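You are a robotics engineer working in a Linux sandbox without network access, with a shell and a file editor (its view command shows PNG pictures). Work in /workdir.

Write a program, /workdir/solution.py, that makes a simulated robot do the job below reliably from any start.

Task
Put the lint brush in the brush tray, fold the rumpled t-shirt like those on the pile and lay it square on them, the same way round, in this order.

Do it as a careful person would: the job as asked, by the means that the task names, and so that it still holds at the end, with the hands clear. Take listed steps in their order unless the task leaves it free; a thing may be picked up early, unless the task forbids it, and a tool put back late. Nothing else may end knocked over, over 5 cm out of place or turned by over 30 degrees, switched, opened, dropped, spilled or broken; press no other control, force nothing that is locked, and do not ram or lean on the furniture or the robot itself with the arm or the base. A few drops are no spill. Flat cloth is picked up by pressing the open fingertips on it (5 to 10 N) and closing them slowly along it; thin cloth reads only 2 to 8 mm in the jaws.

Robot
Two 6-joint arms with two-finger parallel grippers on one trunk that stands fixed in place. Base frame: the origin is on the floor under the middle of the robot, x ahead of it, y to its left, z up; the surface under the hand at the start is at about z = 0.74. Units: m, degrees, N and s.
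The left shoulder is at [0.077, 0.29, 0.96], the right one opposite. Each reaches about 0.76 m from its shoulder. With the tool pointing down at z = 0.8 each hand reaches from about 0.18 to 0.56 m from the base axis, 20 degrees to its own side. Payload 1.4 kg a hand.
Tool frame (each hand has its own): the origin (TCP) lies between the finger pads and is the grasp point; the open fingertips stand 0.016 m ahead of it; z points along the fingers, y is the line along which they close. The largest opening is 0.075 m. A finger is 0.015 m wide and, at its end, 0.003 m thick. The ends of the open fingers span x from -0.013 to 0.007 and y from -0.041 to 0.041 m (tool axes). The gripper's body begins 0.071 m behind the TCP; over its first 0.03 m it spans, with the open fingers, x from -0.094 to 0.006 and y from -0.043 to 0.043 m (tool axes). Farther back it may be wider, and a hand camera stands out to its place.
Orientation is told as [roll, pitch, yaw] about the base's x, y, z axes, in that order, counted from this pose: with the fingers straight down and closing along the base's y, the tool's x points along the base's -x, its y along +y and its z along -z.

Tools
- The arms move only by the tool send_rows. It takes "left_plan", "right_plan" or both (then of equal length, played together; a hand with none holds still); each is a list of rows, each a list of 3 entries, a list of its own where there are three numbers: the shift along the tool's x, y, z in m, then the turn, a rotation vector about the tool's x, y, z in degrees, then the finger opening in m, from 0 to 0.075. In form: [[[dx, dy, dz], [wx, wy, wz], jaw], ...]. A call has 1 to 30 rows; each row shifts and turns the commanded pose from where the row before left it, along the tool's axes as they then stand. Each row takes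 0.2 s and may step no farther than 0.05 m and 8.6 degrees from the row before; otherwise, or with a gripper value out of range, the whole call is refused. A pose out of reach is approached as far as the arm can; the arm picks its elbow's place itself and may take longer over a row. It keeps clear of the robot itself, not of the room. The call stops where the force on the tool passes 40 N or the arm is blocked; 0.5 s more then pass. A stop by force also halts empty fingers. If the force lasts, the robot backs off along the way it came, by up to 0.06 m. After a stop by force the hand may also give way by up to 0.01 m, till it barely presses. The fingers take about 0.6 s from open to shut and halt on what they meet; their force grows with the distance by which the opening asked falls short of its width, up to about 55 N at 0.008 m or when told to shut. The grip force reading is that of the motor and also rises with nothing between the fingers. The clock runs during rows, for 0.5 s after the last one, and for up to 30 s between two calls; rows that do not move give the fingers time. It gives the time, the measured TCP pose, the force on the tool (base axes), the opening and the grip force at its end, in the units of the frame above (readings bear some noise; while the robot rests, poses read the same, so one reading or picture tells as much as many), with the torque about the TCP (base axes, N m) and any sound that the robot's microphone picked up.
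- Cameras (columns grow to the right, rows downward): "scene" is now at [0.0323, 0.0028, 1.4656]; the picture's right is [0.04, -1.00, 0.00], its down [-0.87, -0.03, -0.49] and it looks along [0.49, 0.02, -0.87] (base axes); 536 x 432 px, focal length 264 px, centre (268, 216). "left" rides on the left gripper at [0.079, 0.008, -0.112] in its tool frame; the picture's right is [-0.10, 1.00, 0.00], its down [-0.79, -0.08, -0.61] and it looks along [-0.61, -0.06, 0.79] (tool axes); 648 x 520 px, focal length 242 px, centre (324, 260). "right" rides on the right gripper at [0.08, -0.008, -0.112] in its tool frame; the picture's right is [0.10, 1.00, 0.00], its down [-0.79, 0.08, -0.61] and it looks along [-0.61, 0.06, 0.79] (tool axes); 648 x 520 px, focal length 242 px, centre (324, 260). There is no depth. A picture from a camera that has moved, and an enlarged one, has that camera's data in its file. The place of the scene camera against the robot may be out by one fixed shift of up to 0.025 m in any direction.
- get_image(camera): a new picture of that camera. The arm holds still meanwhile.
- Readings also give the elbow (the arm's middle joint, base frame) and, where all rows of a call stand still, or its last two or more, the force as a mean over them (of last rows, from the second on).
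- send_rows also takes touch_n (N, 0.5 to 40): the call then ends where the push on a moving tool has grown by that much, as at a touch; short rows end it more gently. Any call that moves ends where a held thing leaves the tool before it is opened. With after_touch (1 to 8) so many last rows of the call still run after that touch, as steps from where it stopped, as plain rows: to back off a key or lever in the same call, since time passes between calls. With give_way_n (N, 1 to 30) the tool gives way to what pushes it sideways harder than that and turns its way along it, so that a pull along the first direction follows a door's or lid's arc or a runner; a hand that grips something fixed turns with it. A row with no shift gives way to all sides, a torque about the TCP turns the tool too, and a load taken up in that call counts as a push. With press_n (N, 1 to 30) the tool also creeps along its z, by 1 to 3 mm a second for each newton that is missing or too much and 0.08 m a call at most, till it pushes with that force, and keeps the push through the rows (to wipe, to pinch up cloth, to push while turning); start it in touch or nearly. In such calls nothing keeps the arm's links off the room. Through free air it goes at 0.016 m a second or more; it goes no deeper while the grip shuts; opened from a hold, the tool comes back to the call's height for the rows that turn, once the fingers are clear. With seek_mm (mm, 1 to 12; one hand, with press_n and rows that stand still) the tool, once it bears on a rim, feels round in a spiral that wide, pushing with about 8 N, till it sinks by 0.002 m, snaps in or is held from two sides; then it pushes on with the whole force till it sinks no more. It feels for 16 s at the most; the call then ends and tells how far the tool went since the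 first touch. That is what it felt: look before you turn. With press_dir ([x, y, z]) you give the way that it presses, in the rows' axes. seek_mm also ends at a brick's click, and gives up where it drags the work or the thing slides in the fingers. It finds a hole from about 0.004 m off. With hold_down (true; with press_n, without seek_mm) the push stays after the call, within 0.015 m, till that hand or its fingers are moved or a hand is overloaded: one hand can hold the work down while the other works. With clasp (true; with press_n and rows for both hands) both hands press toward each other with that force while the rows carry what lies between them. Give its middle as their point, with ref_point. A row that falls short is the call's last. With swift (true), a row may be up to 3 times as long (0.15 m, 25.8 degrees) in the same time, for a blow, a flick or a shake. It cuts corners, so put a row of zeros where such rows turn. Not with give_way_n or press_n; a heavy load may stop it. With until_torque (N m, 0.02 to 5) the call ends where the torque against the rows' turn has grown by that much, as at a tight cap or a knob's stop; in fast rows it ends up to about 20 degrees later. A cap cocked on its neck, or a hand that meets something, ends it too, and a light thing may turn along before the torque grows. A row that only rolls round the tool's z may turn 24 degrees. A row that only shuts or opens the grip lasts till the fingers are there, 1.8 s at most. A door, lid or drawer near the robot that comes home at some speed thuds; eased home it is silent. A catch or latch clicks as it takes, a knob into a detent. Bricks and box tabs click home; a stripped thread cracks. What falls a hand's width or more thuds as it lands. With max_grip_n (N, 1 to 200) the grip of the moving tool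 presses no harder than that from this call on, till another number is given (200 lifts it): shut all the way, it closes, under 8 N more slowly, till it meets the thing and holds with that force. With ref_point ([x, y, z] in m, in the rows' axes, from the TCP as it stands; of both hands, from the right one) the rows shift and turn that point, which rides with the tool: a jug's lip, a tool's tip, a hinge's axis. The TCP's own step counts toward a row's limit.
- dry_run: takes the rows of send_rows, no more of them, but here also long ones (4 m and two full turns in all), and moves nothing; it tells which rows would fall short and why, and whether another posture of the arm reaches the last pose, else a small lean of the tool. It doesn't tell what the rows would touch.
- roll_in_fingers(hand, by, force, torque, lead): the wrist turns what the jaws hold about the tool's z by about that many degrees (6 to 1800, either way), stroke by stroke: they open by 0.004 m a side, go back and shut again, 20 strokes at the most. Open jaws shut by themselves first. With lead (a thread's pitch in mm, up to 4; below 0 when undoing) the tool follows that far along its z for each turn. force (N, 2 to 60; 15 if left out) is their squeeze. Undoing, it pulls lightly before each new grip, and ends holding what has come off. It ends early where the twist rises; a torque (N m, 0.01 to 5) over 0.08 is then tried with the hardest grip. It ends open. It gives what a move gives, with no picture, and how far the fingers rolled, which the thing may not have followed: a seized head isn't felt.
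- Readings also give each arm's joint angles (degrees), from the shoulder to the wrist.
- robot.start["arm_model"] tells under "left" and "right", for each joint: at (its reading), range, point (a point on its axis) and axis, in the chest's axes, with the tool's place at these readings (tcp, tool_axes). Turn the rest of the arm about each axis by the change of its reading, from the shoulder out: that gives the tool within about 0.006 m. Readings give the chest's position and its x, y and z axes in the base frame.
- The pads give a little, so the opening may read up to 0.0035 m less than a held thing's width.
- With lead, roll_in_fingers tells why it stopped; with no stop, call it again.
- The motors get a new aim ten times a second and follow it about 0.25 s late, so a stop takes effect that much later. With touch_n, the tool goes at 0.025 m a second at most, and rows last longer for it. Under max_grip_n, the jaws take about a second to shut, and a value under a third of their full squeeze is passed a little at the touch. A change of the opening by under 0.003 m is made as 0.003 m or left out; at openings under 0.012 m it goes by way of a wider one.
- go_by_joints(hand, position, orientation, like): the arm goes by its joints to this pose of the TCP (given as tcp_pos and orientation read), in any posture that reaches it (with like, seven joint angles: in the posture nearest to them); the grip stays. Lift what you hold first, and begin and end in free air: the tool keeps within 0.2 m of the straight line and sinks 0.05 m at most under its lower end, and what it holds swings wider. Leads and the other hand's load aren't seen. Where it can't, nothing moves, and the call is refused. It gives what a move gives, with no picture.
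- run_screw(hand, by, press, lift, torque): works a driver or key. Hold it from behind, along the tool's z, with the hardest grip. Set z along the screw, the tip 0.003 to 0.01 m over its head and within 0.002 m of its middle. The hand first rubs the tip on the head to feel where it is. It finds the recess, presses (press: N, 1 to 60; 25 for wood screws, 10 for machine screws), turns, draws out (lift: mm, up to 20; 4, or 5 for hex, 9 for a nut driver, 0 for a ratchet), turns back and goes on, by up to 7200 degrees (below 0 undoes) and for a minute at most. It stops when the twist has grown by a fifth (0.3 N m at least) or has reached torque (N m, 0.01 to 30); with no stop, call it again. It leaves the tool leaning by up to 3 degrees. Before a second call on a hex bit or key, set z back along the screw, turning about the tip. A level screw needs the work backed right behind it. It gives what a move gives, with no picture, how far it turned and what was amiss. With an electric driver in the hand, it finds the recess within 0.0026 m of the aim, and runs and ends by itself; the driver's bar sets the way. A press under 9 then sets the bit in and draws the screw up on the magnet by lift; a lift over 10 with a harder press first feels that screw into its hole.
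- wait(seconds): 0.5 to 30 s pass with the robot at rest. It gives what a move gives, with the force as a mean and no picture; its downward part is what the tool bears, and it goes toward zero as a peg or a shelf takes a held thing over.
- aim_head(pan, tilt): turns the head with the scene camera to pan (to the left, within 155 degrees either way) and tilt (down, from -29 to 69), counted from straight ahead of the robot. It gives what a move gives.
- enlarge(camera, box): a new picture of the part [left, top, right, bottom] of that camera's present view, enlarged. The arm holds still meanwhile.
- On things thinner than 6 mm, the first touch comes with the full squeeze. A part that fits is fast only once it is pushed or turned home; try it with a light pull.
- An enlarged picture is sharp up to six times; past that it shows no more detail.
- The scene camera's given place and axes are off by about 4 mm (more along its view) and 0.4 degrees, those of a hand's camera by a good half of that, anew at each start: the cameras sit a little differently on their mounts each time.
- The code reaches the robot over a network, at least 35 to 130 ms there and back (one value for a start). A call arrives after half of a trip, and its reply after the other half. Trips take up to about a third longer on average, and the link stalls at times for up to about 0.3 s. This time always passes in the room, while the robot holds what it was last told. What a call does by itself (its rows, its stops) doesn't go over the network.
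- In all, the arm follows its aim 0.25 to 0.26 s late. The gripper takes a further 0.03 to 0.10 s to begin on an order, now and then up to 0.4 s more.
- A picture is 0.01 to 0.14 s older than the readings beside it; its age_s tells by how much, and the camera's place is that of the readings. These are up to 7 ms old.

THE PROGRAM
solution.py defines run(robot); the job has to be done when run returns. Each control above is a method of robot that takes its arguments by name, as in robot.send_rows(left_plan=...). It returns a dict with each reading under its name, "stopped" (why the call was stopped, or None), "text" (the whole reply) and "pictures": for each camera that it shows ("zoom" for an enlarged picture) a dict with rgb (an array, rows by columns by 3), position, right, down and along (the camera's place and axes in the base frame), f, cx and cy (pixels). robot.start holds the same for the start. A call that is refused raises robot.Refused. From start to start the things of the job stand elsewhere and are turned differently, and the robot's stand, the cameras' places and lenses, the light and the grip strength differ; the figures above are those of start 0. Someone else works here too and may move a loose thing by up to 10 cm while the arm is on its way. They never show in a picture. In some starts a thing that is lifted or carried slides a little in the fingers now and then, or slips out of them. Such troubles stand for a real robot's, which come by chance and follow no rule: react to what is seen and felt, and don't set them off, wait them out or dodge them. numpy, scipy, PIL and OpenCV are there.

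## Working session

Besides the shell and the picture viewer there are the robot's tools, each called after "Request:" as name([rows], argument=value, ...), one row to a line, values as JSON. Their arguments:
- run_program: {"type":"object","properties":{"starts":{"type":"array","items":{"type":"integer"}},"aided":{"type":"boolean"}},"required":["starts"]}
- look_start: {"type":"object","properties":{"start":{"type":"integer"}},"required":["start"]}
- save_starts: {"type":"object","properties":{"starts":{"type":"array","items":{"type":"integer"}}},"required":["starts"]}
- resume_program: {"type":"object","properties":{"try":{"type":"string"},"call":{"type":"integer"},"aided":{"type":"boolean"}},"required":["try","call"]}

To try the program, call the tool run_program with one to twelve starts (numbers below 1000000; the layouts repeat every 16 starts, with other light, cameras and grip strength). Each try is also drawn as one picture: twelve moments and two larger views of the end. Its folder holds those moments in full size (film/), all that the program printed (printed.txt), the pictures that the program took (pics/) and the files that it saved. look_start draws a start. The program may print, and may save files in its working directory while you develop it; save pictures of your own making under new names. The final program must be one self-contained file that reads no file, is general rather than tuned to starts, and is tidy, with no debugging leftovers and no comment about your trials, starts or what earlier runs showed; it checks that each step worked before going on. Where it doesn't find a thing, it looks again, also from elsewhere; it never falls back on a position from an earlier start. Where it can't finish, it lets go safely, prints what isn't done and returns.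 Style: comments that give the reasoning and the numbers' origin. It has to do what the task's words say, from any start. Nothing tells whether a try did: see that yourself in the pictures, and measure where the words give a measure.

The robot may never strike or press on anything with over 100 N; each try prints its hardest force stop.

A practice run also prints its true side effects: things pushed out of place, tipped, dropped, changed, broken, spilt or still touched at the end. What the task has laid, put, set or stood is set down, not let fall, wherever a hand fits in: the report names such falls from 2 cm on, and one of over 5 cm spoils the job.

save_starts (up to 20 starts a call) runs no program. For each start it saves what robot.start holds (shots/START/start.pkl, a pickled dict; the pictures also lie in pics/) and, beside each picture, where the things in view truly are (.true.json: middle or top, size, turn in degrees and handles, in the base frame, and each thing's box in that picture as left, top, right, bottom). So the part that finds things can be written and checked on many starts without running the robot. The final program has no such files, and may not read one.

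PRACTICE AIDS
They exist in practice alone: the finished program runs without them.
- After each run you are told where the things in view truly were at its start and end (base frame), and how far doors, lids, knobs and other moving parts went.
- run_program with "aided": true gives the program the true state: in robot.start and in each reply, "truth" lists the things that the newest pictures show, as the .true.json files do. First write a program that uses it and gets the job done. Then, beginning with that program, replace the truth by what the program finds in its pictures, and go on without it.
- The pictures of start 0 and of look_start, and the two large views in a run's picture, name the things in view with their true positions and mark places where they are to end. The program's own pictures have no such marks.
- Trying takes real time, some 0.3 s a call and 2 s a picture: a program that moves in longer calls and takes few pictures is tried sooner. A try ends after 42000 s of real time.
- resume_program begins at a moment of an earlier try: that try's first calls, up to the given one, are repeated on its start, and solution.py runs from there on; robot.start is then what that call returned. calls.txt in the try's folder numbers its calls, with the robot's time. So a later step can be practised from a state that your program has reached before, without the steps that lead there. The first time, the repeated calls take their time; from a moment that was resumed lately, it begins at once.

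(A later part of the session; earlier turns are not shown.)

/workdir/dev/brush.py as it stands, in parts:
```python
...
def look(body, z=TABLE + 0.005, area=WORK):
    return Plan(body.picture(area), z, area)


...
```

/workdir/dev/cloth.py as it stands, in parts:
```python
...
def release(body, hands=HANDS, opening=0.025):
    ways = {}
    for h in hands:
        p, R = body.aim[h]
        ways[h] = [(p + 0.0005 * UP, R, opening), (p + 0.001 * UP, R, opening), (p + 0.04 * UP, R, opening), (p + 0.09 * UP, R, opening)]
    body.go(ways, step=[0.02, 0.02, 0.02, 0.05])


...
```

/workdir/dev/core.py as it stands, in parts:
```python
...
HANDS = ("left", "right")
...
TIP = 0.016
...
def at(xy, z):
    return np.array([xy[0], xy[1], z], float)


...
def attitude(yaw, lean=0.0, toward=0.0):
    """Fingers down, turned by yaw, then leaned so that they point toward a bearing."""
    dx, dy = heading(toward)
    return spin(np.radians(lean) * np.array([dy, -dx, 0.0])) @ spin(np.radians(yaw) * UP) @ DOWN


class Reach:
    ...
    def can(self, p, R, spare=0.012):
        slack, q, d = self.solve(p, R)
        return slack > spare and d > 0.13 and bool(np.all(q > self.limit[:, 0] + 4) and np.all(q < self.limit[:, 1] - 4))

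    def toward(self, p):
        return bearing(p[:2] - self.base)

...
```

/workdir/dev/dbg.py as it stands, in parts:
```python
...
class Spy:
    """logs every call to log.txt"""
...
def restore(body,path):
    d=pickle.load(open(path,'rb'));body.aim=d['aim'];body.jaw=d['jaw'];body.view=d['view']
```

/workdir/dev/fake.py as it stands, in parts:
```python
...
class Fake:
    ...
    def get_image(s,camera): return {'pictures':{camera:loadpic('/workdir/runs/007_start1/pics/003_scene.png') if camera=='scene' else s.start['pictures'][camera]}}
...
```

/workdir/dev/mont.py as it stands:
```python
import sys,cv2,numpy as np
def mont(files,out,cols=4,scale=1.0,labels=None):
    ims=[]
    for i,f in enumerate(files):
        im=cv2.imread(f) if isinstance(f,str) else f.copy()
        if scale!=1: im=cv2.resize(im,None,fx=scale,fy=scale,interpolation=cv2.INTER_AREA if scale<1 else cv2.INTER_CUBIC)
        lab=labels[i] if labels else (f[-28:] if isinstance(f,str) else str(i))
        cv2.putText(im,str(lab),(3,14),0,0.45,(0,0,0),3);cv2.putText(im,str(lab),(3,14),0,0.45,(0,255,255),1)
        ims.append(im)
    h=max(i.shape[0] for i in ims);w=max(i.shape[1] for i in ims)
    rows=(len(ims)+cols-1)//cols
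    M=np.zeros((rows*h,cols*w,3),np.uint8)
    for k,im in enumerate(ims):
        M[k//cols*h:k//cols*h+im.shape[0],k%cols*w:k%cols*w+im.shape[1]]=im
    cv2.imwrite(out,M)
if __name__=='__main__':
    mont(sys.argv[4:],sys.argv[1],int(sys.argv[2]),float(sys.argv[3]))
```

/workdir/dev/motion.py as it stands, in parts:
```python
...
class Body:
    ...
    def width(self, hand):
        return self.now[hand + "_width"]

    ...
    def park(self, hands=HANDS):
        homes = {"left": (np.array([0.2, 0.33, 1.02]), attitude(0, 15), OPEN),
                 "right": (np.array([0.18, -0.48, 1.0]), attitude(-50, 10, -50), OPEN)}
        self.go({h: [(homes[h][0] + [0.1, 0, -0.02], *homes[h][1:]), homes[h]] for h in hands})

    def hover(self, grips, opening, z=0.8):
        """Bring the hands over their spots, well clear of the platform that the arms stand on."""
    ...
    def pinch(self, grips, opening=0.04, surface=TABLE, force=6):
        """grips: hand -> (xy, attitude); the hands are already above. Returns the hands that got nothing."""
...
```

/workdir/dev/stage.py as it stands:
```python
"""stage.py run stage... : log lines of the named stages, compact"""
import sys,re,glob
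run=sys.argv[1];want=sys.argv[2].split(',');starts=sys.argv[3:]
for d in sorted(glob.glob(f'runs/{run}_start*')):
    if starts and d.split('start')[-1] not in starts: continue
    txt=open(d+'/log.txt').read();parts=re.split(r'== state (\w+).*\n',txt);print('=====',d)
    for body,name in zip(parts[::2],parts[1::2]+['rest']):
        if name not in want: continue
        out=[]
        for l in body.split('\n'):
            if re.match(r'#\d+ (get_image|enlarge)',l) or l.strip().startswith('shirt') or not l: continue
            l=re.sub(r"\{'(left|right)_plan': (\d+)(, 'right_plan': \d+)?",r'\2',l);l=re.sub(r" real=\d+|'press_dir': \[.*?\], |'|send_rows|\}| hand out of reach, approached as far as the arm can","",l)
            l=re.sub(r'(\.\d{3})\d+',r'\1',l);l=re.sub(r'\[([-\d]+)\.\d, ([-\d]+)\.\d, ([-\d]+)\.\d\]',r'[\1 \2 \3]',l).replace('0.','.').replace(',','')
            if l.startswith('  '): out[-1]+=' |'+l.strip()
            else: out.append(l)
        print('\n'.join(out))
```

View /workdir/view/a.png

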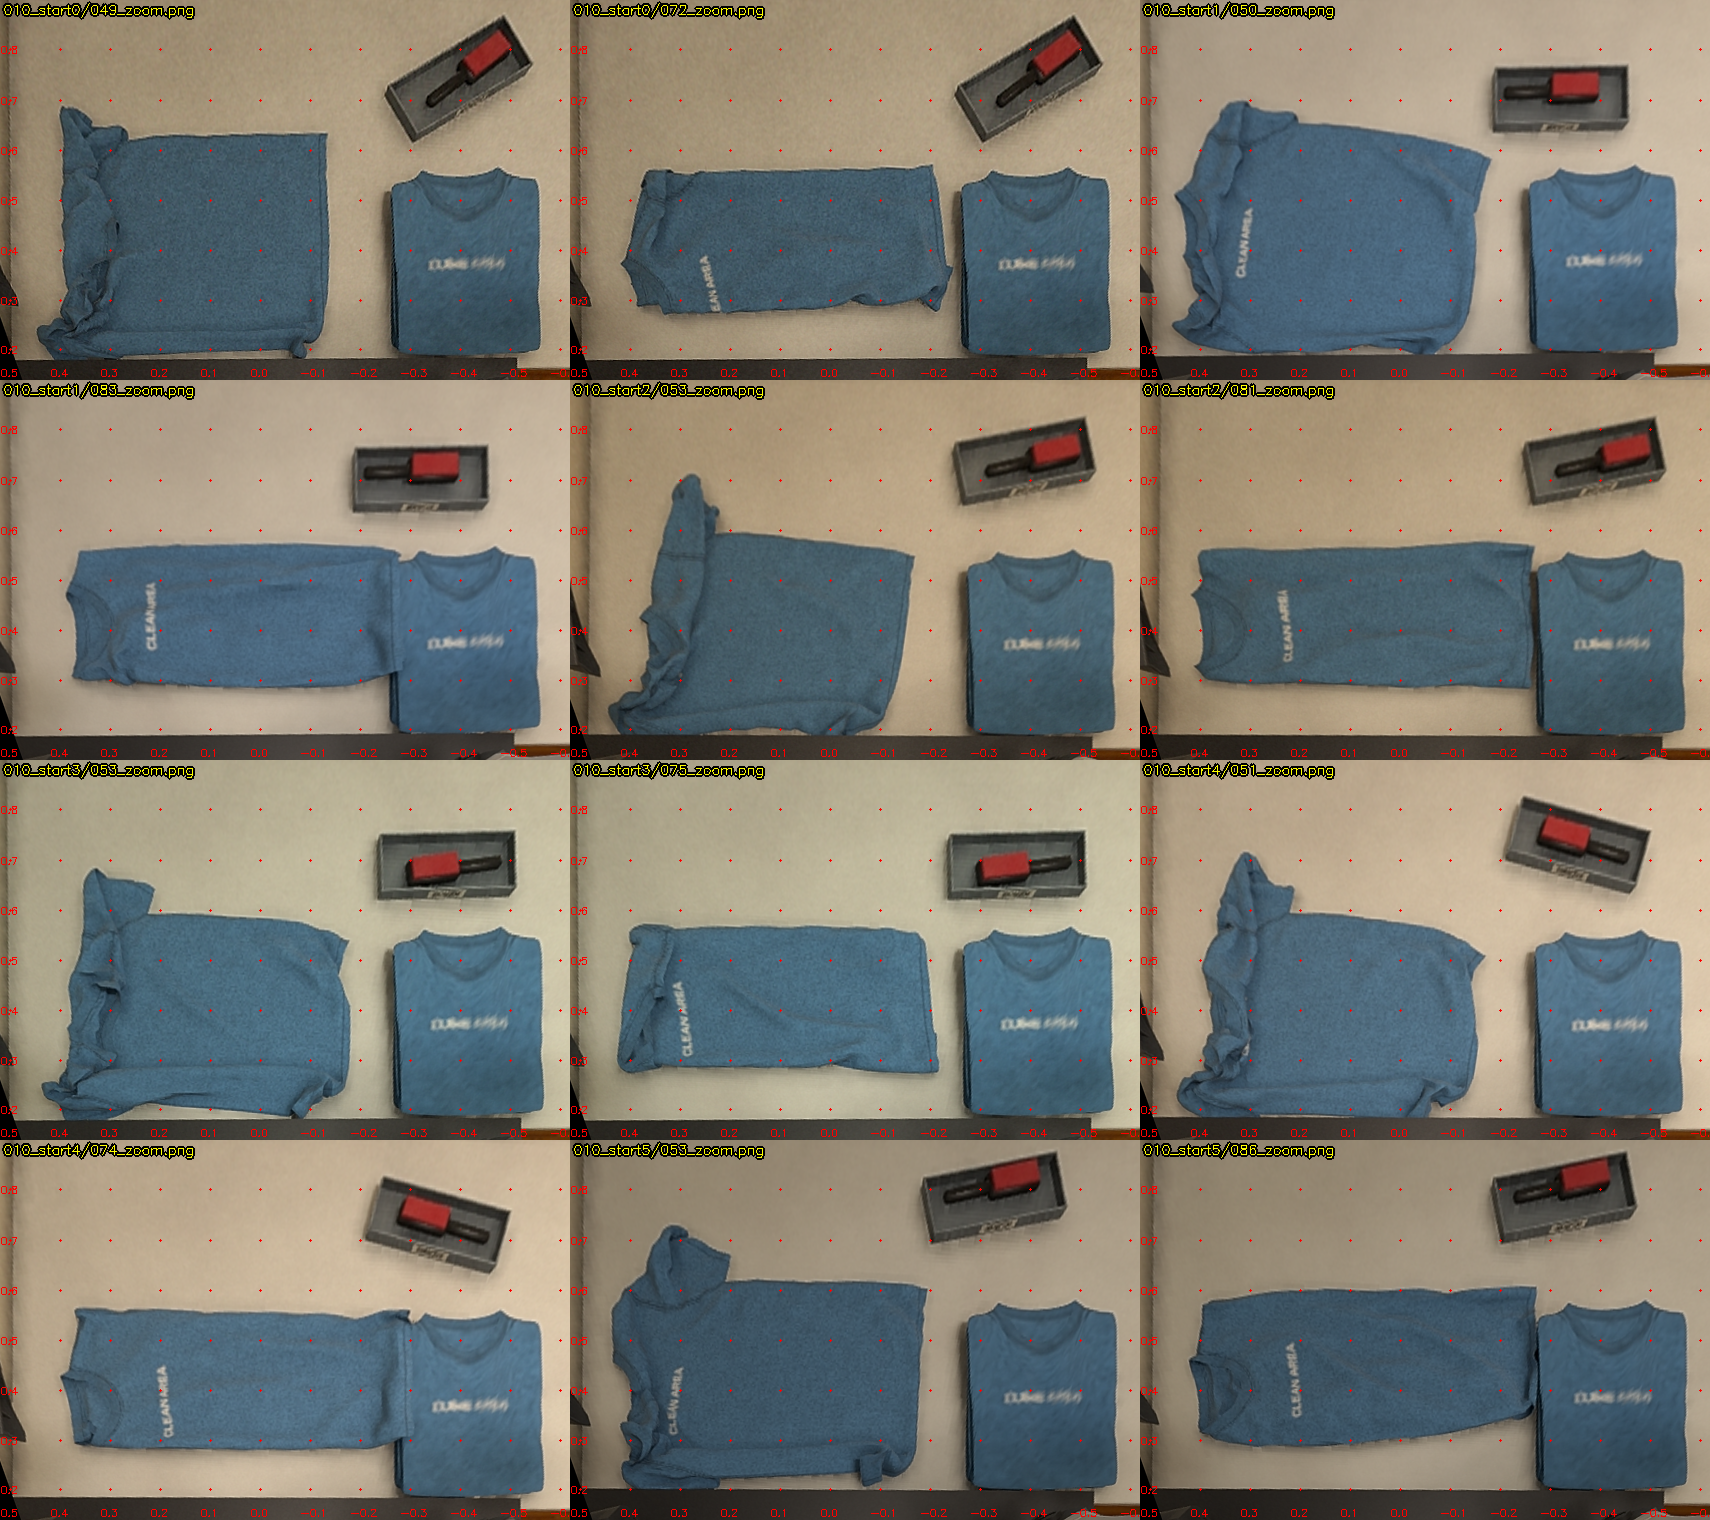

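```bash
cd /workdir; python3 dev/stage.py 010 done 4 | cut -c1-220; python3 dev/stage.py 010 flat | grep -E "==|spread|span"| tr '\n' ' '; python3 dev/mont.py view/b.png 3 1 $(ls runs/010_start4/pics/*scene.png | tail -1) $(ls runs/010_start4/pics/*right.png | tail -1)  $(ls runs/010_start4/pics/*zoom.png | tail -1) $(for i in 0 1 5; do ls runs/010_start$i/pics/*scene.png | sed -n '3p'; done)
```

```text
===== runs/010_start4
stack [.285 .017] [.550 .015] -.380
#58  19 t=122.0 |l [.306 .013 .815] [-0 -0 -0] F [-3 1 3] w .039 g .1 |r [.518 .017 .812] [7 -21 13] F [-13 -9 -0] w .040 g .0
#59  3 t=123.1 |l [.307 .012 .769] [-0 -0 -0] F [-1 -0 3] w .039 g .1 |r [.518 .017 .776] [7 -21 13] F [-3 -1 2] w .040 g .0
#60  10 press_n: 6 max_grip_n: 35 t=127.1 |l [.305 .006 .76] [-1 -0 -0] F [-3 3 10] w .002 g 3.1 |r [.526 .022 .766] [8 -22 13] F [-7 -5 7] w .002 g 3.6
#61  2 t=128.1 |l [.297 .015 .788] [0 1 -0] F [2 -3 -2] w .002 g 3.3 |r [.514 .013 .774] [6 -19 13] F [-2 -2 -2] w .002 g 31.0
#62  23 t=133.2 |l [.388 -.263 1.159] [61 -55 -125] F [-7 11 -8] w .002 g 31.0 |r [.383 -.500 1.186] [28 -25 -80] F [-5 5 -10] w .002 g 31.0
#65  20 t=137.9 |l [.199 -.272 .825] [-13 -33 -80] F [-2 11 0] w .002 g 3.4 |r [.197 -.511 .832] [-17 5 -75] F [1 2 2] w .002 g 31.6
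#66  5 t=139.7 |l [.2 -.273 .923] [-13 -34 -80] F [-3 9 -0] w .025 g .2 |r [.194 -.511 .914] [-19 6 -75] F [-1 2 -3] w .025 g .0
#67  7 t=141.6 |l [.297 -.006 .980] [-0 -3 -45] F [6 -8 2] w .025 g .1
#68  11 t=144.4 |l [.199 .327 1.026] [0 -15 0] F [1 -2 3] w .075 g .0 |r [.174 -.479 1.015] [-0 -10 -49] F [3 -2 3] w .075 g .0
===== runs/010_start0 spread [.228 .139] [.576 .112] span .54 .055 ===== runs/010_start1 spread [.234 .139] [.585 .132] span .54 .043 ===== runs/010_start2 spread [.234 .125] [.578 .072] span .54 .071 ===== runs/010_start3 spread [.226 .112] [.578 .112] span .54 .042 ===== runs/010_start4 spread [.23  .106] [.570 .082] span .54 .064 ===== runs/010_start5 spread [.244 .133] [.591 .102] span .54 .051 
```

View /workdir/view/b.png

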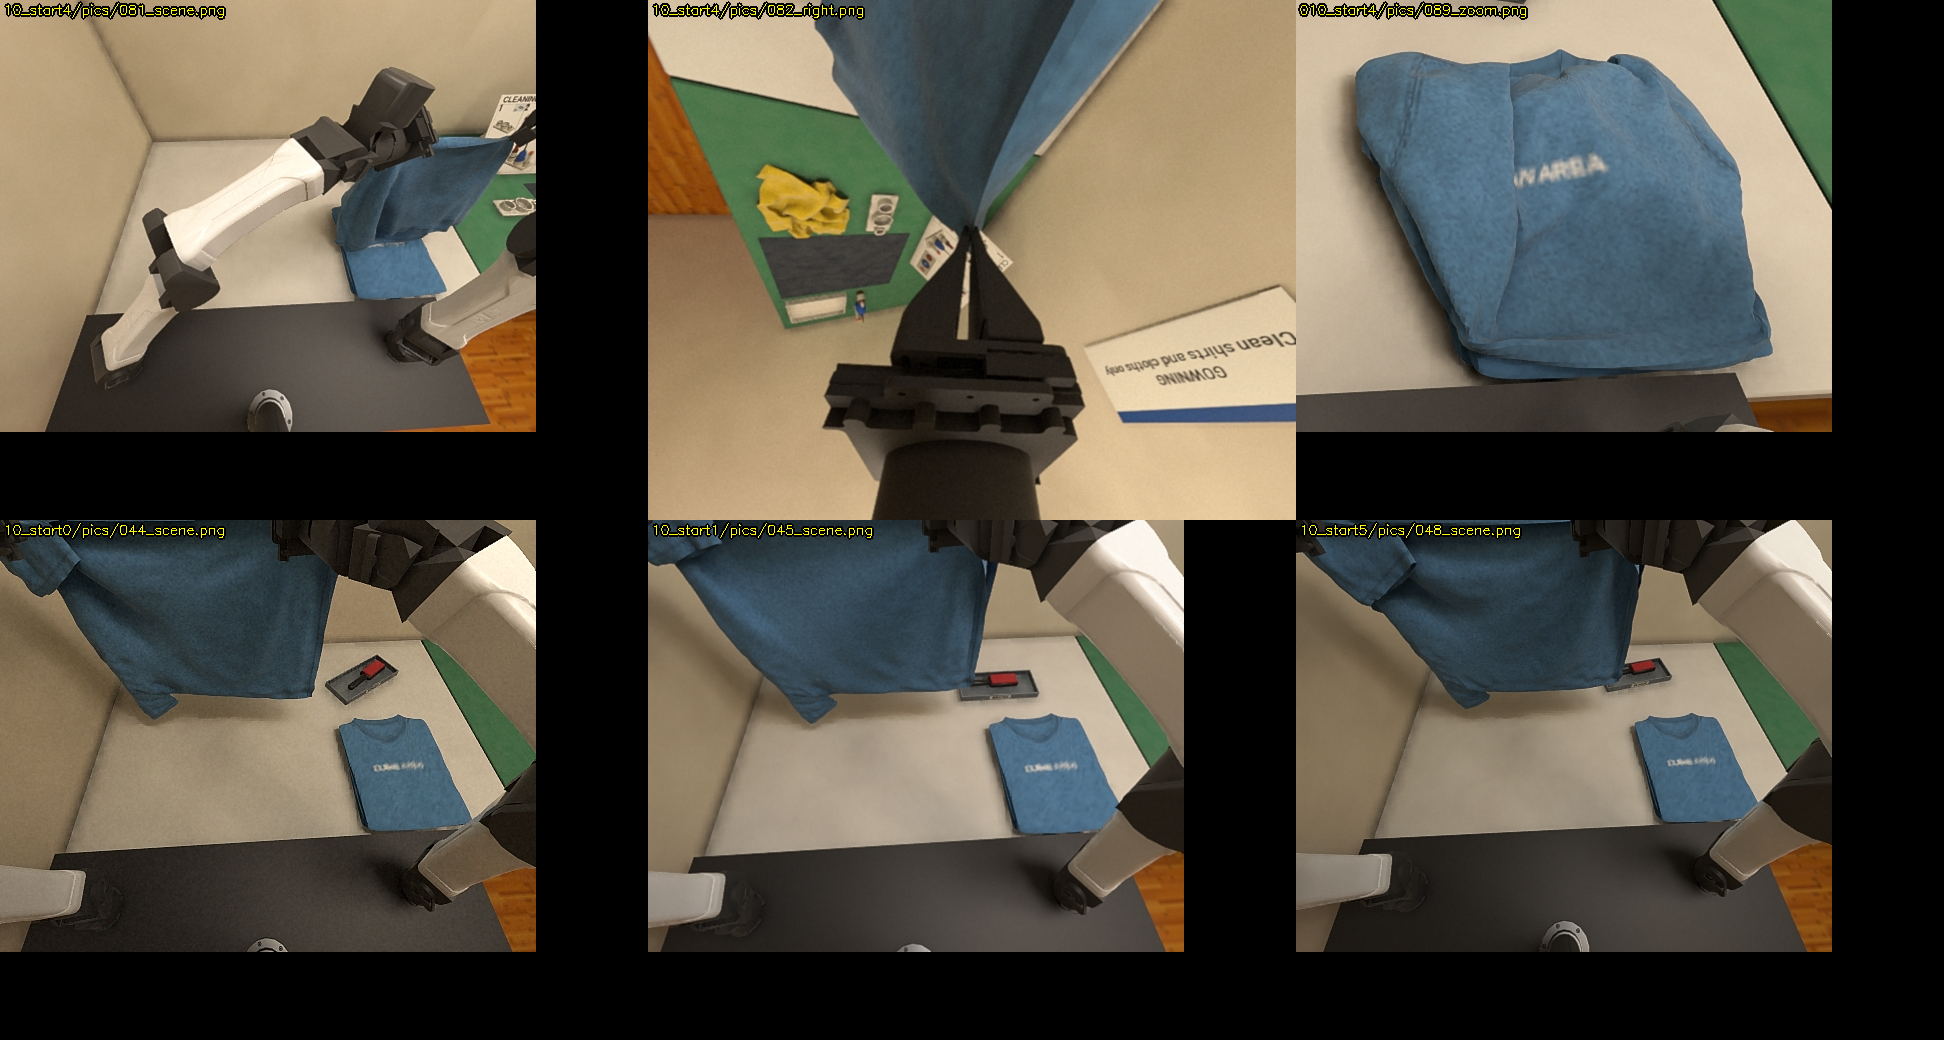

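```bash
cd /workdir; ls runs/010_start4/film runs/010_start2/film; python3 dev/mont.py view/b.png 3 1 $(ls runs/010_start4/film/*.png | sed -n '10,12p') $(ls runs/010_start2/film/*.png | sed -n '12,14p')
```

```text
runs/010_start2/film:
00_0s.png
01_11s.png
02_23s.png
03_40s.png
04_53s.png
05_67s.png
06_73s.png
07_85s.png
08_100s.png
09_118s.png
10_133s.png
11_147s.png

runs/010_start4/film:
00_0s.png
01_11s.png
02_22s.png
03_46s.png
04_58s.png
05_70s.png
06_75s.png
07_87s.png
08_98s.png
09_117s.png
10_133s.png
11_145s.png
```

View /workdir/runs/010_start2/film.png

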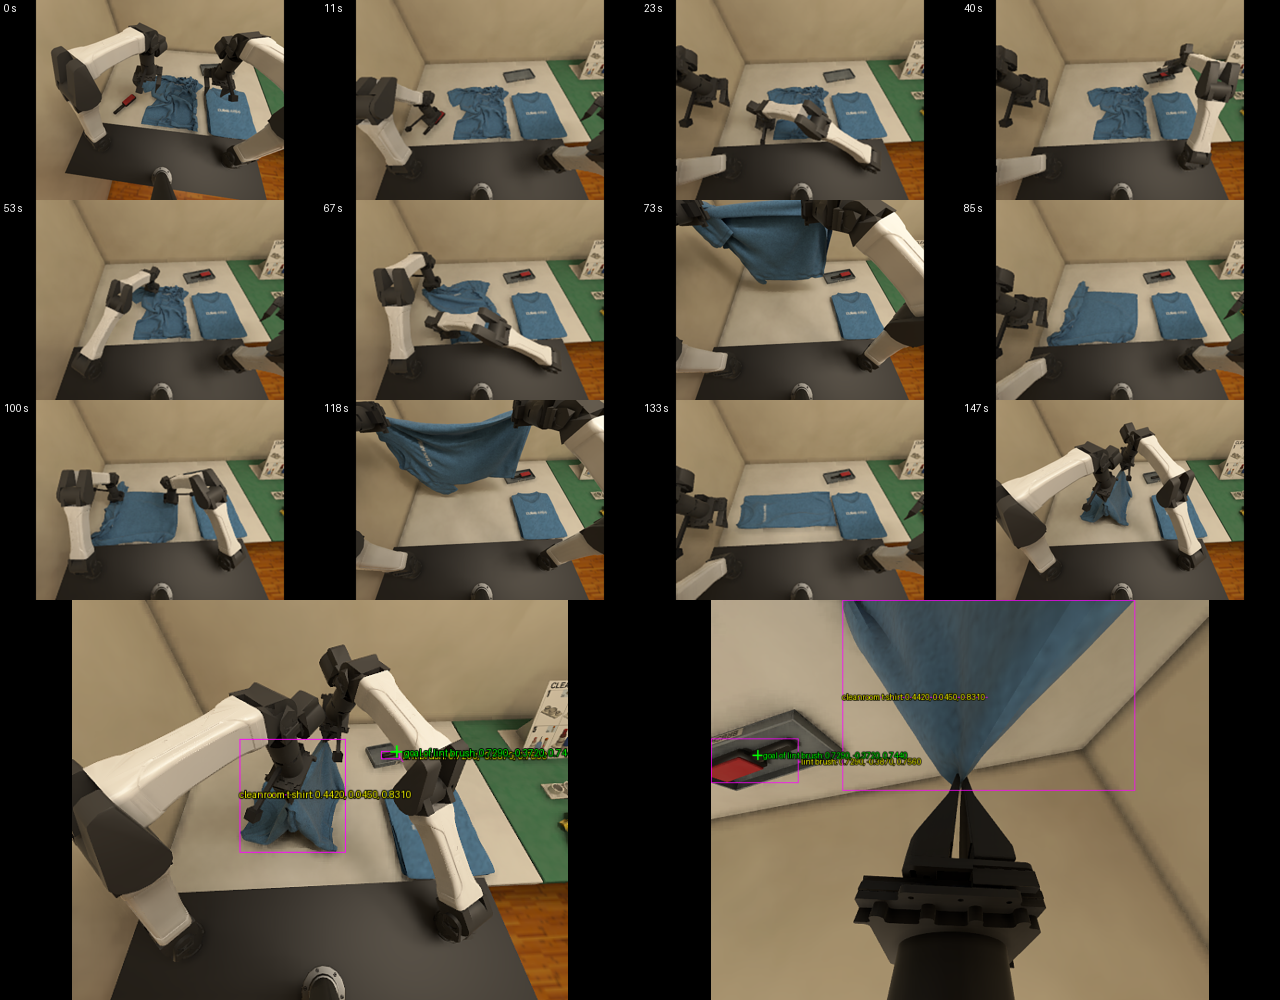

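```bash
cd /workdir; grep "== state" runs/010_start2/log.txt; tail -12 runs/010_start2/calls.txt | cut -c1-150; cat > solution.py <<'E'
import sys;sys.path.insert(0,'/workdir/dev')
from cloth import *
import dbg
def run(robot):
    robot=dbg.Spy(robot);b=Body(robot);dbg.restore(b,'/workdir/runs/010_start2/state_strip.pkl')
    inward=.03
    near,far=np.array([.293,.03]),np.array([.558,.028])
    pts={'left':near+[inward,0],'right':far-[inward+.012,0]}
    grips={'left':(pts['left'],attitude(0)),'right':(pts['right'],attitude(25,20,25))}
    b.hover(grips,.06);print(b.pinch(grips,.06,force=7),b.width('left'),b.width('right'))
    def put(L,R,z,yaw):
        out={}
        for h,p in(('left',L),('right',R)):
            tip=at(p,z)
            for lean in range(0,91,2):
                A=attitude(yaw+25*(h=='right'),lean,b.reach[h].toward(tip))
                if b.reach[h].can(tip-TIP*A[:,2],A,.025) and lean>=(z-.92)*150: break
            out[h]=(tip-TIP*A[:,2],A,None)
        return out
    def run(st,step=.03):
        st=[put(*s) for s in st];ok=b.go({h:[s[h] for s in st] for h in HANDS},step=step)
        robot.get_image(camera='scene');robot.get_image(camera='left');robot.get_image(camera='right')
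        return ok
    run([((.31,.08),(.53,.08),.82,0),((.30,.17),(.52,.14),.92,-8)])
    run([((.29,.28),(.495,.19),1.03,-22),((.30,.34),(.475,.2),1.14,-38)])
    run([((.36,.2),(.42,-.015),1.15,-75),((.42,.1),(.42,-.125),1.15,-90)])
    run([((.55,.1),(.55,-.125),1.15,-90),((.55,.1),(.55,-.125),1.11,-90),((.4,.1),(.4,-.125),.94,-90)])
    run([((.3,.1),(.3,-.125),.84,-90),((.225,.1),(.225,-.125),.76,-90)])
    release(b);b.park();look(b)
E
python3 - <<'E'
import re
s=open('/workdir/dev/fake.py').read()
print(len(s))
E
python3 dev/fake.py runs/010_start2/pics/081_zoom.png
```

```text
== state brush after call 23
== state flat after call 39
== state strip after call 61
56 117.6 s get_image
57 121.2 s send_rows
58 125.3 s send_rows
59 126.1 s send_rows
60 128.5 s send_rows
61 133.3 s send_rows
62 133.4 s enlarge
63 137.9 s send_rows
64 139.1 s send_rows
65 143.8 s send_rows
66 144.8 s send_rows
67 147.1 s send_rows
1900
UNREACH call 0 left 5 [0.351 0.008 0.953] 0.024 [ 89.  87. -40.] 0.49
UNREACH call 0 left 6 [ 0.349 -0.015  0.943] 0.014 [ 92.  87. -42.] 0.5
UNREACH call 0 left 7 [ 0.346 -0.038  0.934] 0.003 [ 98.  86. -44.] 0.51
UNREACH call 0 left 8 [ 0.344 -0.061  0.924] -0.009 [103.  85. -46.] 0.53
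UNREACH call 0 left 9 [ 0.342 -0.084  0.915] -0.022 [102.  84. -47.] 0.54
UNREACH call 0 left 10 [ 0.339 -0.108  0.905] -0.036 [101.  83. -49.] 0.55
UNREACH call 0 left 11 [ 0.337 -0.131  0.895] -0.051 [100.  82. -50.] 0.57
UNREACH call 0 left 12 [ 0.335 -0.154  0.886] -0.066 [ 98.  81. -52.] 0.58
UNREACH call 0 left 13 [ 0.332 -0.177  0.876] -0.082 [ 97.  80. -53.] 0.6
UNREACH call 0 left 14 [ 0.33  -0.2    0.867] -0.099 [ 96.  78. -54.] 0.62
UNREACH call 0 left 15 [ 0.327 -0.223  0.857] -0.116 [ 95.  77. -55.] 0.63
UNREACH call 0 left 16 [ 0.326 -0.223  0.827] -0.111 [ 93.  77. -55.] 0.63
UNREACH call 0 left 17 [ 0.325 -0.224  0.796] -0.106 [ 90.  77. -55.] 0.62
UNREACH call 0 left 18 [ 0.323 -0.224  0.765] -0.104 [ 87.  77. -55.] 0.62
UNREACH call 0 right 0 [ 0.282 -0.066  1.018] 0.069 [87. 90. 41.] 0.45
UNREACH call 0 right 1 [ 0.307 -0.035  1.014] 0.042 [91. 90. 42.] 0.47
UNREACH call 0 right 2 [ 0.332 -0.005  1.01 ] 0.013 [98. 90. 43.] 0.5
UNREACH call 0 right 3 [0.311 0.032 1.005] 0.01 [97. 90. 43.] 0.51
UNREACH call 0 right 4 [0.289 0.069 0.999] 0.004 [98. 91. 42.] 0.51
UNREACH call 0 right 5 [0.268 0.105 0.994] -0.004 [102.  92.  42.] 0.52
UNREACH call 0 right 6 [0.246 0.142 0.989] -0.016 [99. 92. 41.] 0.53
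UNREACH call 0 right 7 [0.225 0.178 0.984] -0.03 [95. 93. 39.] 0.55
UNREACH call 0 right 8 [0.203 0.215 0.979] -0.046 [92. 93. 37.] 0.56
UNREACH call 0 right 9 [0.181 0.251 0.974] -0.064 [89. 94. 35.] 0.58
UNREACH call 0 right 10 [0.16  0.288 0.969] -0.084 [85. 94. 33.] 0.6
UNREACH call 0 right 11 [0.138 0.324 0.964] -0.106 [82. 95. 30.] 0.62
UNREACH call 0 right 12 [0.117 0.361 0.959] -0.13 [79. 96. 27.] 0.65
UNREACH call 0 right 13 [0.095 0.398 0.954] -0.155 [76. 97. 24.] 0.67
UNREACH call 0 right 14 [0.074 0.434 0.949] -0.182 [73. 97. 20.] 0.7
UNREACH call 0 right 15 [0.052 0.471 0.944] -0.21 [70. 98. 16.] 0.73
UNREACH call 0 right 16 [0.051 0.476 0.913] -0.213 [69. 97. 16.] 0.73
UNREACH call 0 right 17 [0.051 0.481 0.883] -0.217 [68. 96. 16.] 0.73
UNREACH call 0 right 18 [0.05  0.486 0.853] -0.223 [67. 94. 16.] 0.74
UNREACH call 1 left 0 [ 0.316 -0.224  0.74 ] -0.099 [ 85.  77. -56.] 0.62
UNREACH call 1 left 1 [ 0.314 -0.224  0.73 ] -0.098 [ 84.  77. -56.] 0.61
UNREACH call 1 left 2 [ 0.311 -0.224  0.721] -0.097 [ 83.  77. -56.] 0.61
UNREACH call 1 right 0 [0.044 0.48  0.826] -0.213 [65. 94. 16.] 0.73
UNREACH call 1 right 1 [0.042 0.48  0.817] -0.212 [65. 94. 17.] 0.73
UNREACH call 1 right 2 [0.041 0.48  0.807] -0.21 [64. 94. 17.] 0.73
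UNREACH call 2 left 0 [ 0.311 -0.224  0.721] -0.097 [ 83.  77. -56.] 0.61
UNREACH call 2 left 1 [ 0.311 -0.224  0.72 ] -0.097 [ 83.  77. -56.] 0.61
UNREACH call 2 left 2 [ 0.311 -0.224  0.72 ] -0.097 [ 83.  77. -56.] 0.61
UNREACH call 2 left 3 [ 0.311 -0.224  0.72 ] -0.097 [ 83.  77. -56.] 0.61
UNREACH call 2 left 4 [ 0.311 -0.224  0.72 ] -0.097 [ 83.  77. -56.] 0.61
UNREACH call 2 left 5 [ 0.311 -0.224  0.72 ] -0.097 [ 83.  77. -56.] 0.61
UNREACH call 2 left 6 [ 0.311 -0.224  0.719] -0.097 [ 83.  77. -56.] 0.61
UNREACH call 2 left 7 [ 0.311 -0.224  0.719] -0.096 [ 83.  77. -56.] 0.61
UNREACH call 2 left 8 [ 0.311 -0.224  0.719] -0.096 [ 83.  77. -56.] 0.61
UNREACH call 2 left 9 [ 0.311 -0.224  0.719] -0.096 [ 83.  77. -56.] 0.61
UNREACH call 2 right 0 [0.041 0.48  0.807] -0.21 [64. 94. 17.] 0.73
UNREACH call 2 right 1 [0.041 0.48  0.806] -0.21 [64. 94. 17.] 0.73
UNREACH call 2 right 2 [0.041 0.48  0.806] -0.21 [64. 94. 17.] 0.73
UNREACH call 2 right 3 [0.041 0.48  0.806] -0.21 [64. 94. 17.] 0.73
UNREACH call 2 right 4 [0.041 0.48  0.806] -0.21 [64. 94. 17.] 0.73
UNREACH call 2 right 5 [0.041 0.48  0.806] -0.21 [64. 94. 17.] 0.73
UNREACH call 2 right 6 [0.04  0.48  0.805] -0.21 [64. 94. 17.] 0.73
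UNREACH call 2 right 7 [0.04  0.48  0.805] -0.21 [64. 94. 17.] 0.73
UNREACH call 2 right 8 [0.04  0.48  0.805] -0.21 [64. 94. 17.] 0.73
UNREACH call 2 right 9 [0.04  0.48  0.805] -0.21 [64. 94. 17.] 0.73
UNREACH call 3 left 0 [ 0.318 -0.224  0.745] -0.1 [ 85.  77. -56.] 0.62
UNREACH call 3 left 1 [ 0.325 -0.224  0.772] -0.105 [ 88.  77. -55.] 0.62
UNREACH call 3 right 0 [0.045 0.48  0.832] -0.214 [66. 94. 16.] 0.73
UNREACH call 3 right 1 [0.049 0.48  0.859] -0.219 [68. 94. 16.] 0.73
[] 0.004 0.004
UNREACH call 4 left 0 [ 0.326 -0.207  0.793] -0.094 [ 90.  77. -54.] 0.61
UNREACH call 4 left 1 [ 0.327 -0.19   0.814] -0.083 [ 92.  78. -53.] 0.6
UNREACH call 4 left 2 [ 0.329 -0.173  0.835] -0.074 [ 95.  78. -52.] 0.59
UNREACH call 4 left 3 [ 0.332 -0.155  0.855] -0.067 [ 97.  78. -49.] 0.58
UNREACH call 4 left 4 [ 0.335 -0.137  0.874] -0.06 [ 99.  78. -46.] 0.58
UNREACH call 4 left 5 [ 0.339 -0.119  0.894] -0.055 [102.  78. -43.] 0.57
UNREACH call 4 left 6 [ 0.342 -0.101  0.914] -0.051 [104.  79. -40.] 0.57
UNREACH call 4 left 7 [ 0.345 -0.083  0.933] -0.048 [107.  79. -37.] 0.56
UNREACH call 4 right 0 [0.038 0.494 0.851] -0.209 [62. 95. 17.] 0.73
UNREACH call 4 right 1 [0.027 0.507 0.844] -0.2 [56. 96. 19.] 0.72
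UNREACH call 4 right 2 [0.016 0.521 0.836] -0.192 [50. 97. 20.] 0.71
UNREACH call 4 right 3 [0.009 0.526 0.857] -0.191 [49. 98. 23.] 0.71
UNREACH call 4 right 4 [0.002 0.532 0.878] -0.19 [47. 98. 25.] 0.71
UNREACH call 4 right 5 [-0.005  0.538  0.899] -0.189 [46. 98. 28.] 0.71
UNREACH call 4 right 6 [-0.012  0.543  0.92 ] -0.189 [45. 98. 30.] 0.71
UNREACH call 4 right 7 [-0.019  0.549  0.941] -0.19 [43. 98. 32.] 0.71
UNREACH call 5 left 0 [ 0.347 -0.064  0.952] -0.039 [108.  81. -35.] 0.56
UNREACH call 5 left 1 [ 0.35  -0.046  0.97 ] -0.031 [109.  83. -32.] 0.55
UNREACH call 5 left 2 [ 0.352 -0.027  0.988] -0.024 [109.  85. -29.] 0.54
UNREACH call 5 left 3 [ 0.354 -0.009  1.006] -0.018 [110.  87. -25.] 0.53
UNREACH call 5 left 4 [0.357 0.01  1.024] -0.012 [111.  89. -22.] 0.53
UNREACH call 5 left 5 [0.359 0.028 1.042] -0.007 [111.  90. -19.] 0.52
UNREACH call 5 left 6 [0.366 0.04  1.062] -0.016 [112.  94. -15.] 0.53
UNREACH call 5 left 7 [0.373 0.052 1.083] -0.024 [113.  97. -11.] 0.54
UNREACH call 5 left 8 [0.38  0.064 1.103] -0.032 [114. 100.  -7.] 0.55
UNREACH call 5 left 9 [0.386 0.076 1.124] -0.039 [114. 103.  -3.] 0.55
UNREACH call 5 left 10 [0.393 0.087 1.144] -0.045 [114. 105.   1.] 0.56
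UNREACH call 5 right 0 [-0.025  0.551  0.96 ] -0.187 [42. 98. 35.] 0.7
UNREACH call 5 right 1 [-0.031  0.553  0.979] -0.185 [41. 99. 39.] 0.7
UNREACH call 5 right 2 [-0.037  0.555  0.998] -0.182 [39. 99. 42.] 0.7
UNREACH call 5 right 3 [-0.042  0.556  1.018] -0.181 [38. 99. 45.] 0.7
UNREACH call 5 right 4 [-0.048  0.558  1.037] -0.179 [36. 99. 48.] 0.7
UNREACH call 5 right 5 [-0.054  0.56   1.056] -0.178 [34. 99. 51.] 0.69
UNREACH call 5 right 6 [-0.054  0.558  1.077] -0.176 [ 34. 100.  55.] 0.69
UNREACH call 5 right 7 [-0.055  0.556  1.099] -0.174 [ 33. 100.  59.] 0.69
UNREACH call 5 right 8 [-0.055  0.554  1.121] -0.172 [ 32. 100.  62.] 0.69
UNREACH call 5 right 9 [-0.055  0.552  1.143] -0.171 [ 31. 100.  66.] 0.69
UNREACH call 5 right 10 [-0.056  0.55   1.165] -0.17 [ 30. 100.  70.] 0.69
UNREACH call 6 left 0 [0.401 0.07  1.144] -0.051 [111. 105.   4.] 0.57
UNREACH call 6 left 1 [0.408 0.053 1.143] -0.057 [109. 104.   8.] 0.57
UNREACH call 6 left 2 [0.416 0.036 1.142] -0.063 [107. 102.  11.] 0.58
UNREACH call 6 left 3 [0.423 0.019 1.142] -0.069 [105. 101.  15.] 0.59
UNREACH call 6 left 4 [0.431 0.003 1.141] -0.076 [103. 100.  18.] 0.59
UNREACH call 6 left 5 [ 0.438 -0.014  1.14 ] -0.082 [101.  99.  22.] 0.6
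UNREACH call 6 left 6 [ 0.446 -0.031  1.14 ] -0.09 [99. 97. 25.] 0.61
UNREACH call 6 left 7 [ 0.454 -0.048  1.139] -0.097 [97. 96. 29.] 0.61
UNREACH call 6 left 8 [ 0.468 -0.073  1.135] -0.112 [95. 95. 32.] 0.63
UNREACH call 6 left 9 [ 0.483 -0.098  1.131] -0.127 [92. 93. 35.] 0.64
UNREACH call 6 left 10 [ 0.497 -0.122  1.128] -0.143 [90. 92. 37.] 0.66
UNREACH call 6 left 11 [ 0.512 -0.147  1.124] -0.16 [88. 91. 40.] 0.68
UNREACH call 6 right 0 [-0.04   0.528  1.164] -0.159 [ 36. 100.  73.] 0.68
UNREACH call 6 right 1 [-0.024  0.506  1.164] -0.15 [41. 99. 76.] 0.67
UNREACH call 6 right 2 [-0.008  0.485  1.164] -0.142 [47. 99. 78.] 0.66
UNREACH call 6 right 3 [0.008 0.463 1.163] -0.136 [53. 99. 81.] 0.65
UNREACH call 6 right 4 [0.024 0.441 1.163] -0.132 [59. 99. 83.] 0.65
UNREACH call 6 right 5 [0.04  0.419 1.162] -0.128 [ 64. 100.  86.] 0.64
UNREACH call 6 right 6 [0.057 0.397 1.162] -0.126 [ 70. 100.  88.] 0.64
UNREACH call 6 right 7 [0.073 0.375 1.161] -0.125 [ 76. 101.  89.] 0.64
UNREACH call 6 right 8 [0.093 0.358 1.158] -0.111 [ 77. 100.  91.] 0.63
UNREACH call 6 right 9 [0.113 0.341 1.155] -0.099 [ 79. 100.  92.] 0.62
UNREACH call 6 right 10 [0.134 0.323 1.151] -0.088 [81. 99. 94.] 0.6
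UNREACH call 6 right 11 [0.154 0.306 1.148] -0.077 [82. 98. 95.] 0.59
UNREACH call 7 left 0 [ 0.537 -0.147  1.117] -0.16 [85. 92. 42.] 0.68
UNREACH call 7 left 1 [ 0.561 -0.147  1.11 ] -0.161 [81. 94. 43.] 0.68
UNREACH call 7 left 2 [ 0.585 -0.147  1.102] -0.161 [78. 95. 45.] 0.68
UNREACH call 7 left 3 [ 0.61  -0.147  1.095] -0.163 [74. 96. 46.] 0.68
UNREACH call 7 left 4 [ 0.634 -0.147  1.088] -0.164 [70. 97. 48.] 0.68
UNREACH call 7 left 5 [ 0.629 -0.147  1.069] -0.164 [72. 96. 47.] 0.68
UNREACH call 7 left 6 [ 0.625 -0.148  1.051] -0.164 [73. 95. 47.] 0.68
UNREACH call 7 left 7 [ 0.603 -0.148  1.035] -0.163 [77. 94. 46.] 0.68
UNREACH call 7 left 8 [ 0.58  -0.149  1.02 ] -0.161 [81. 92. 45.] 0.68
UNREACH call 7 left 9 [ 0.558 -0.149  1.004] -0.159 [85. 90. 44.] 0.68
UNREACH call 7 left 10 [ 0.535 -0.15   0.989] -0.157 [88. 88. 43.] 0.67
UNREACH call 7 left 11 [ 0.513 -0.151  0.974] -0.155 [92. 86. 42.] 0.67
UNREACH call 7 left 12 [ 0.491 -0.151  0.958] -0.153 [95. 84. 42.] 0.67
UNREACH call 7 left 13 [ 0.468 -0.152  0.943] -0.151 [97. 82. 41.] 0.67
UNREACH call 7 left 14 [ 0.446 -0.152  0.927] -0.148 [100.  80.  41.] 0.66
UNREACH call 7 right 0 [0.17  0.325 1.145] -0.086 [79. 98. 94.] 0.6
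UNREACH call 7 right 1 [0.186 0.345 1.142] -0.095 [76. 97. 94.] 0.61
UNREACH call 7 right 2 [0.202 0.365 1.139] -0.105 [72. 96. 93.] 0.62
UNREACH call 7 right 3 [0.218 0.384 1.136] -0.114 [69. 96. 93.] 0.63
UNREACH call 7 right 4 [0.234 0.404 1.133] -0.125 [66. 95. 92.] 0.64
UNREACH call 7 right 5 [0.231 0.405 1.113] -0.127 [67. 96. 92.] 0.64
UNREACH call 7 right 6 [0.228 0.405 1.094] -0.129 [69. 96. 92.] 0.65
UNREACH call 7 right 7 [0.213 0.392 1.076] -0.123 [73. 96. 92.] 0.64
UNREACH call 7 right 8 [0.198 0.378 1.057] -0.118 [77. 96. 92.] 0.63
UNREACH call 7 right 9 [0.183 0.365 1.039] -0.113 [80. 97. 92.] 0.63
UNREACH call 7 right 10 [0.169 0.352 1.02 ] -0.108 [83. 97. 93.] 0.62
UNREACH call 7 right 11 [0.154 0.338 1.001] -0.103 [87. 97. 93.] 0.62
UNREACH call 7 right 12 [0.139 0.325 0.983] -0.098 [90. 98. 93.] 0.61
UNREACH call 7 right 13 [0.124 0.311 0.964] -0.093 [93. 98. 94.] 0.61
UNREACH call 7 right 14 [0.109 0.298 0.946] -0.089 [95. 99. 94.] 0.6
UNREACH call 8 left 0 [ 0.422 -0.152  0.913] -0.132 [100.  79.  39.] 0.65
UNREACH call 8 left 1 [ 0.397 -0.153  0.899] -0.116 [99. 79. 38.] 0.63
UNREACH call 8 left 2 [ 0.373 -0.153  0.885] -0.101 [98. 78. 36.] 0.62
UNREACH call 8 left 3 [ 0.349 -0.153  0.871] -0.086 [98. 78. 35.] 0.6
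UNREACH call 8 left 4 [ 0.324 -0.153  0.857] -0.072 [97. 77. 33.] 0.59
UNREACH call 8 left 5 [ 0.301 -0.153  0.842] -0.057 [95. 77. 31.] 0.57
UNREACH call 8 left 6 [ 0.278 -0.153  0.828] -0.043 [94. 76. 29.] 0.56
UNREACH call 8 left 7 [ 0.254 -0.154  0.813] -0.029 [92. 76. 26.] 0.55
UNREACH call 8 left 8 [ 0.231 -0.154  0.799] -0.017 [90. 76. 24.] 0.53
UNREACH call 8 right 0 [0.093 0.283 0.928] -0.069 [95. 99. 95.] 0.58
UNREACH call 8 right 1 [0.078 0.268 0.911] -0.049 [94. 99. 96.] 0.57
UNREACH call 8 right 2 [0.062 0.252 0.893] -0.03 [93. 99. 97.] 0.55
UNREACH call 8 right 3 [0.046 0.237 0.875] -0.012 [93. 99. 99.] 0.53
UNREACH call 9 left 0 [ 0.231 -0.154  0.799] -0.017 [90. 76. 24.] 0.53
UNREACH call 9 left 1 [ 0.231 -0.154  0.8  ] -0.017 [90. 76. 24.] 0.53
UNREACH call 9 left 2 [ 0.236 -0.154  0.819] -0.022 [92. 76. 25.] 0.54
UNREACH call 9 left 3 [ 0.241 -0.153  0.838] -0.028 [94. 76. 25.] 0.54
UNREACH call 9 left 4 [ 0.254 -0.153  0.886] -0.045 [99. 76. 26.] 0.56
UNREACH call 10 left 0 [ 0.263 -0.134  0.895] -0.033 [100.  77.  21.] 0.55
UNREACH call 10 left 1 [ 0.272 -0.115  0.904] -0.022 [100.  78.  15.] 0.54
UNREACH call 10 left 2 [ 0.281 -0.095  0.913] -0.011 [101.  79.  10.] 0.53
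UNREACH call 10 left 3 [ 0.29  -0.076  0.922] -0.001 [102.  80.   5.] 0.52
UNREACH call 10 left 4 [ 0.299 -0.057  0.931] 0.008 [93. 81. -0.] 0.51
UNREACH call 10 left 5 [ 0.308 -0.038  0.94 ] 0.016 [90. 82. -5.] 0.5
UNREACH call 10 left 6 [ 0.317 -0.018  0.949] 0.023 [ 88.  83. -10.] 0.49
UNREACH call 10 left 10 [0.353 0.058 0.985] 0.038 [ 87.  88. -28.] 0.48
UNREACH call 10 left 11 [0.362 0.078 0.994] 0.039 [ 88.  90. -33.] 0.48
UNREACH call 10 left 12 [0.331 0.078 1.009] 0.05 [ 88.  90. -35.] 0.47
UNREACH call 10 left 13 [0.301 0.078 1.024] 0.059 [ 89.  90. -38.] 0.46
UNREACH call 10 left 14 [0.27  0.078 1.039] 0.066 [ 91.  90. -41.] 0.45
```

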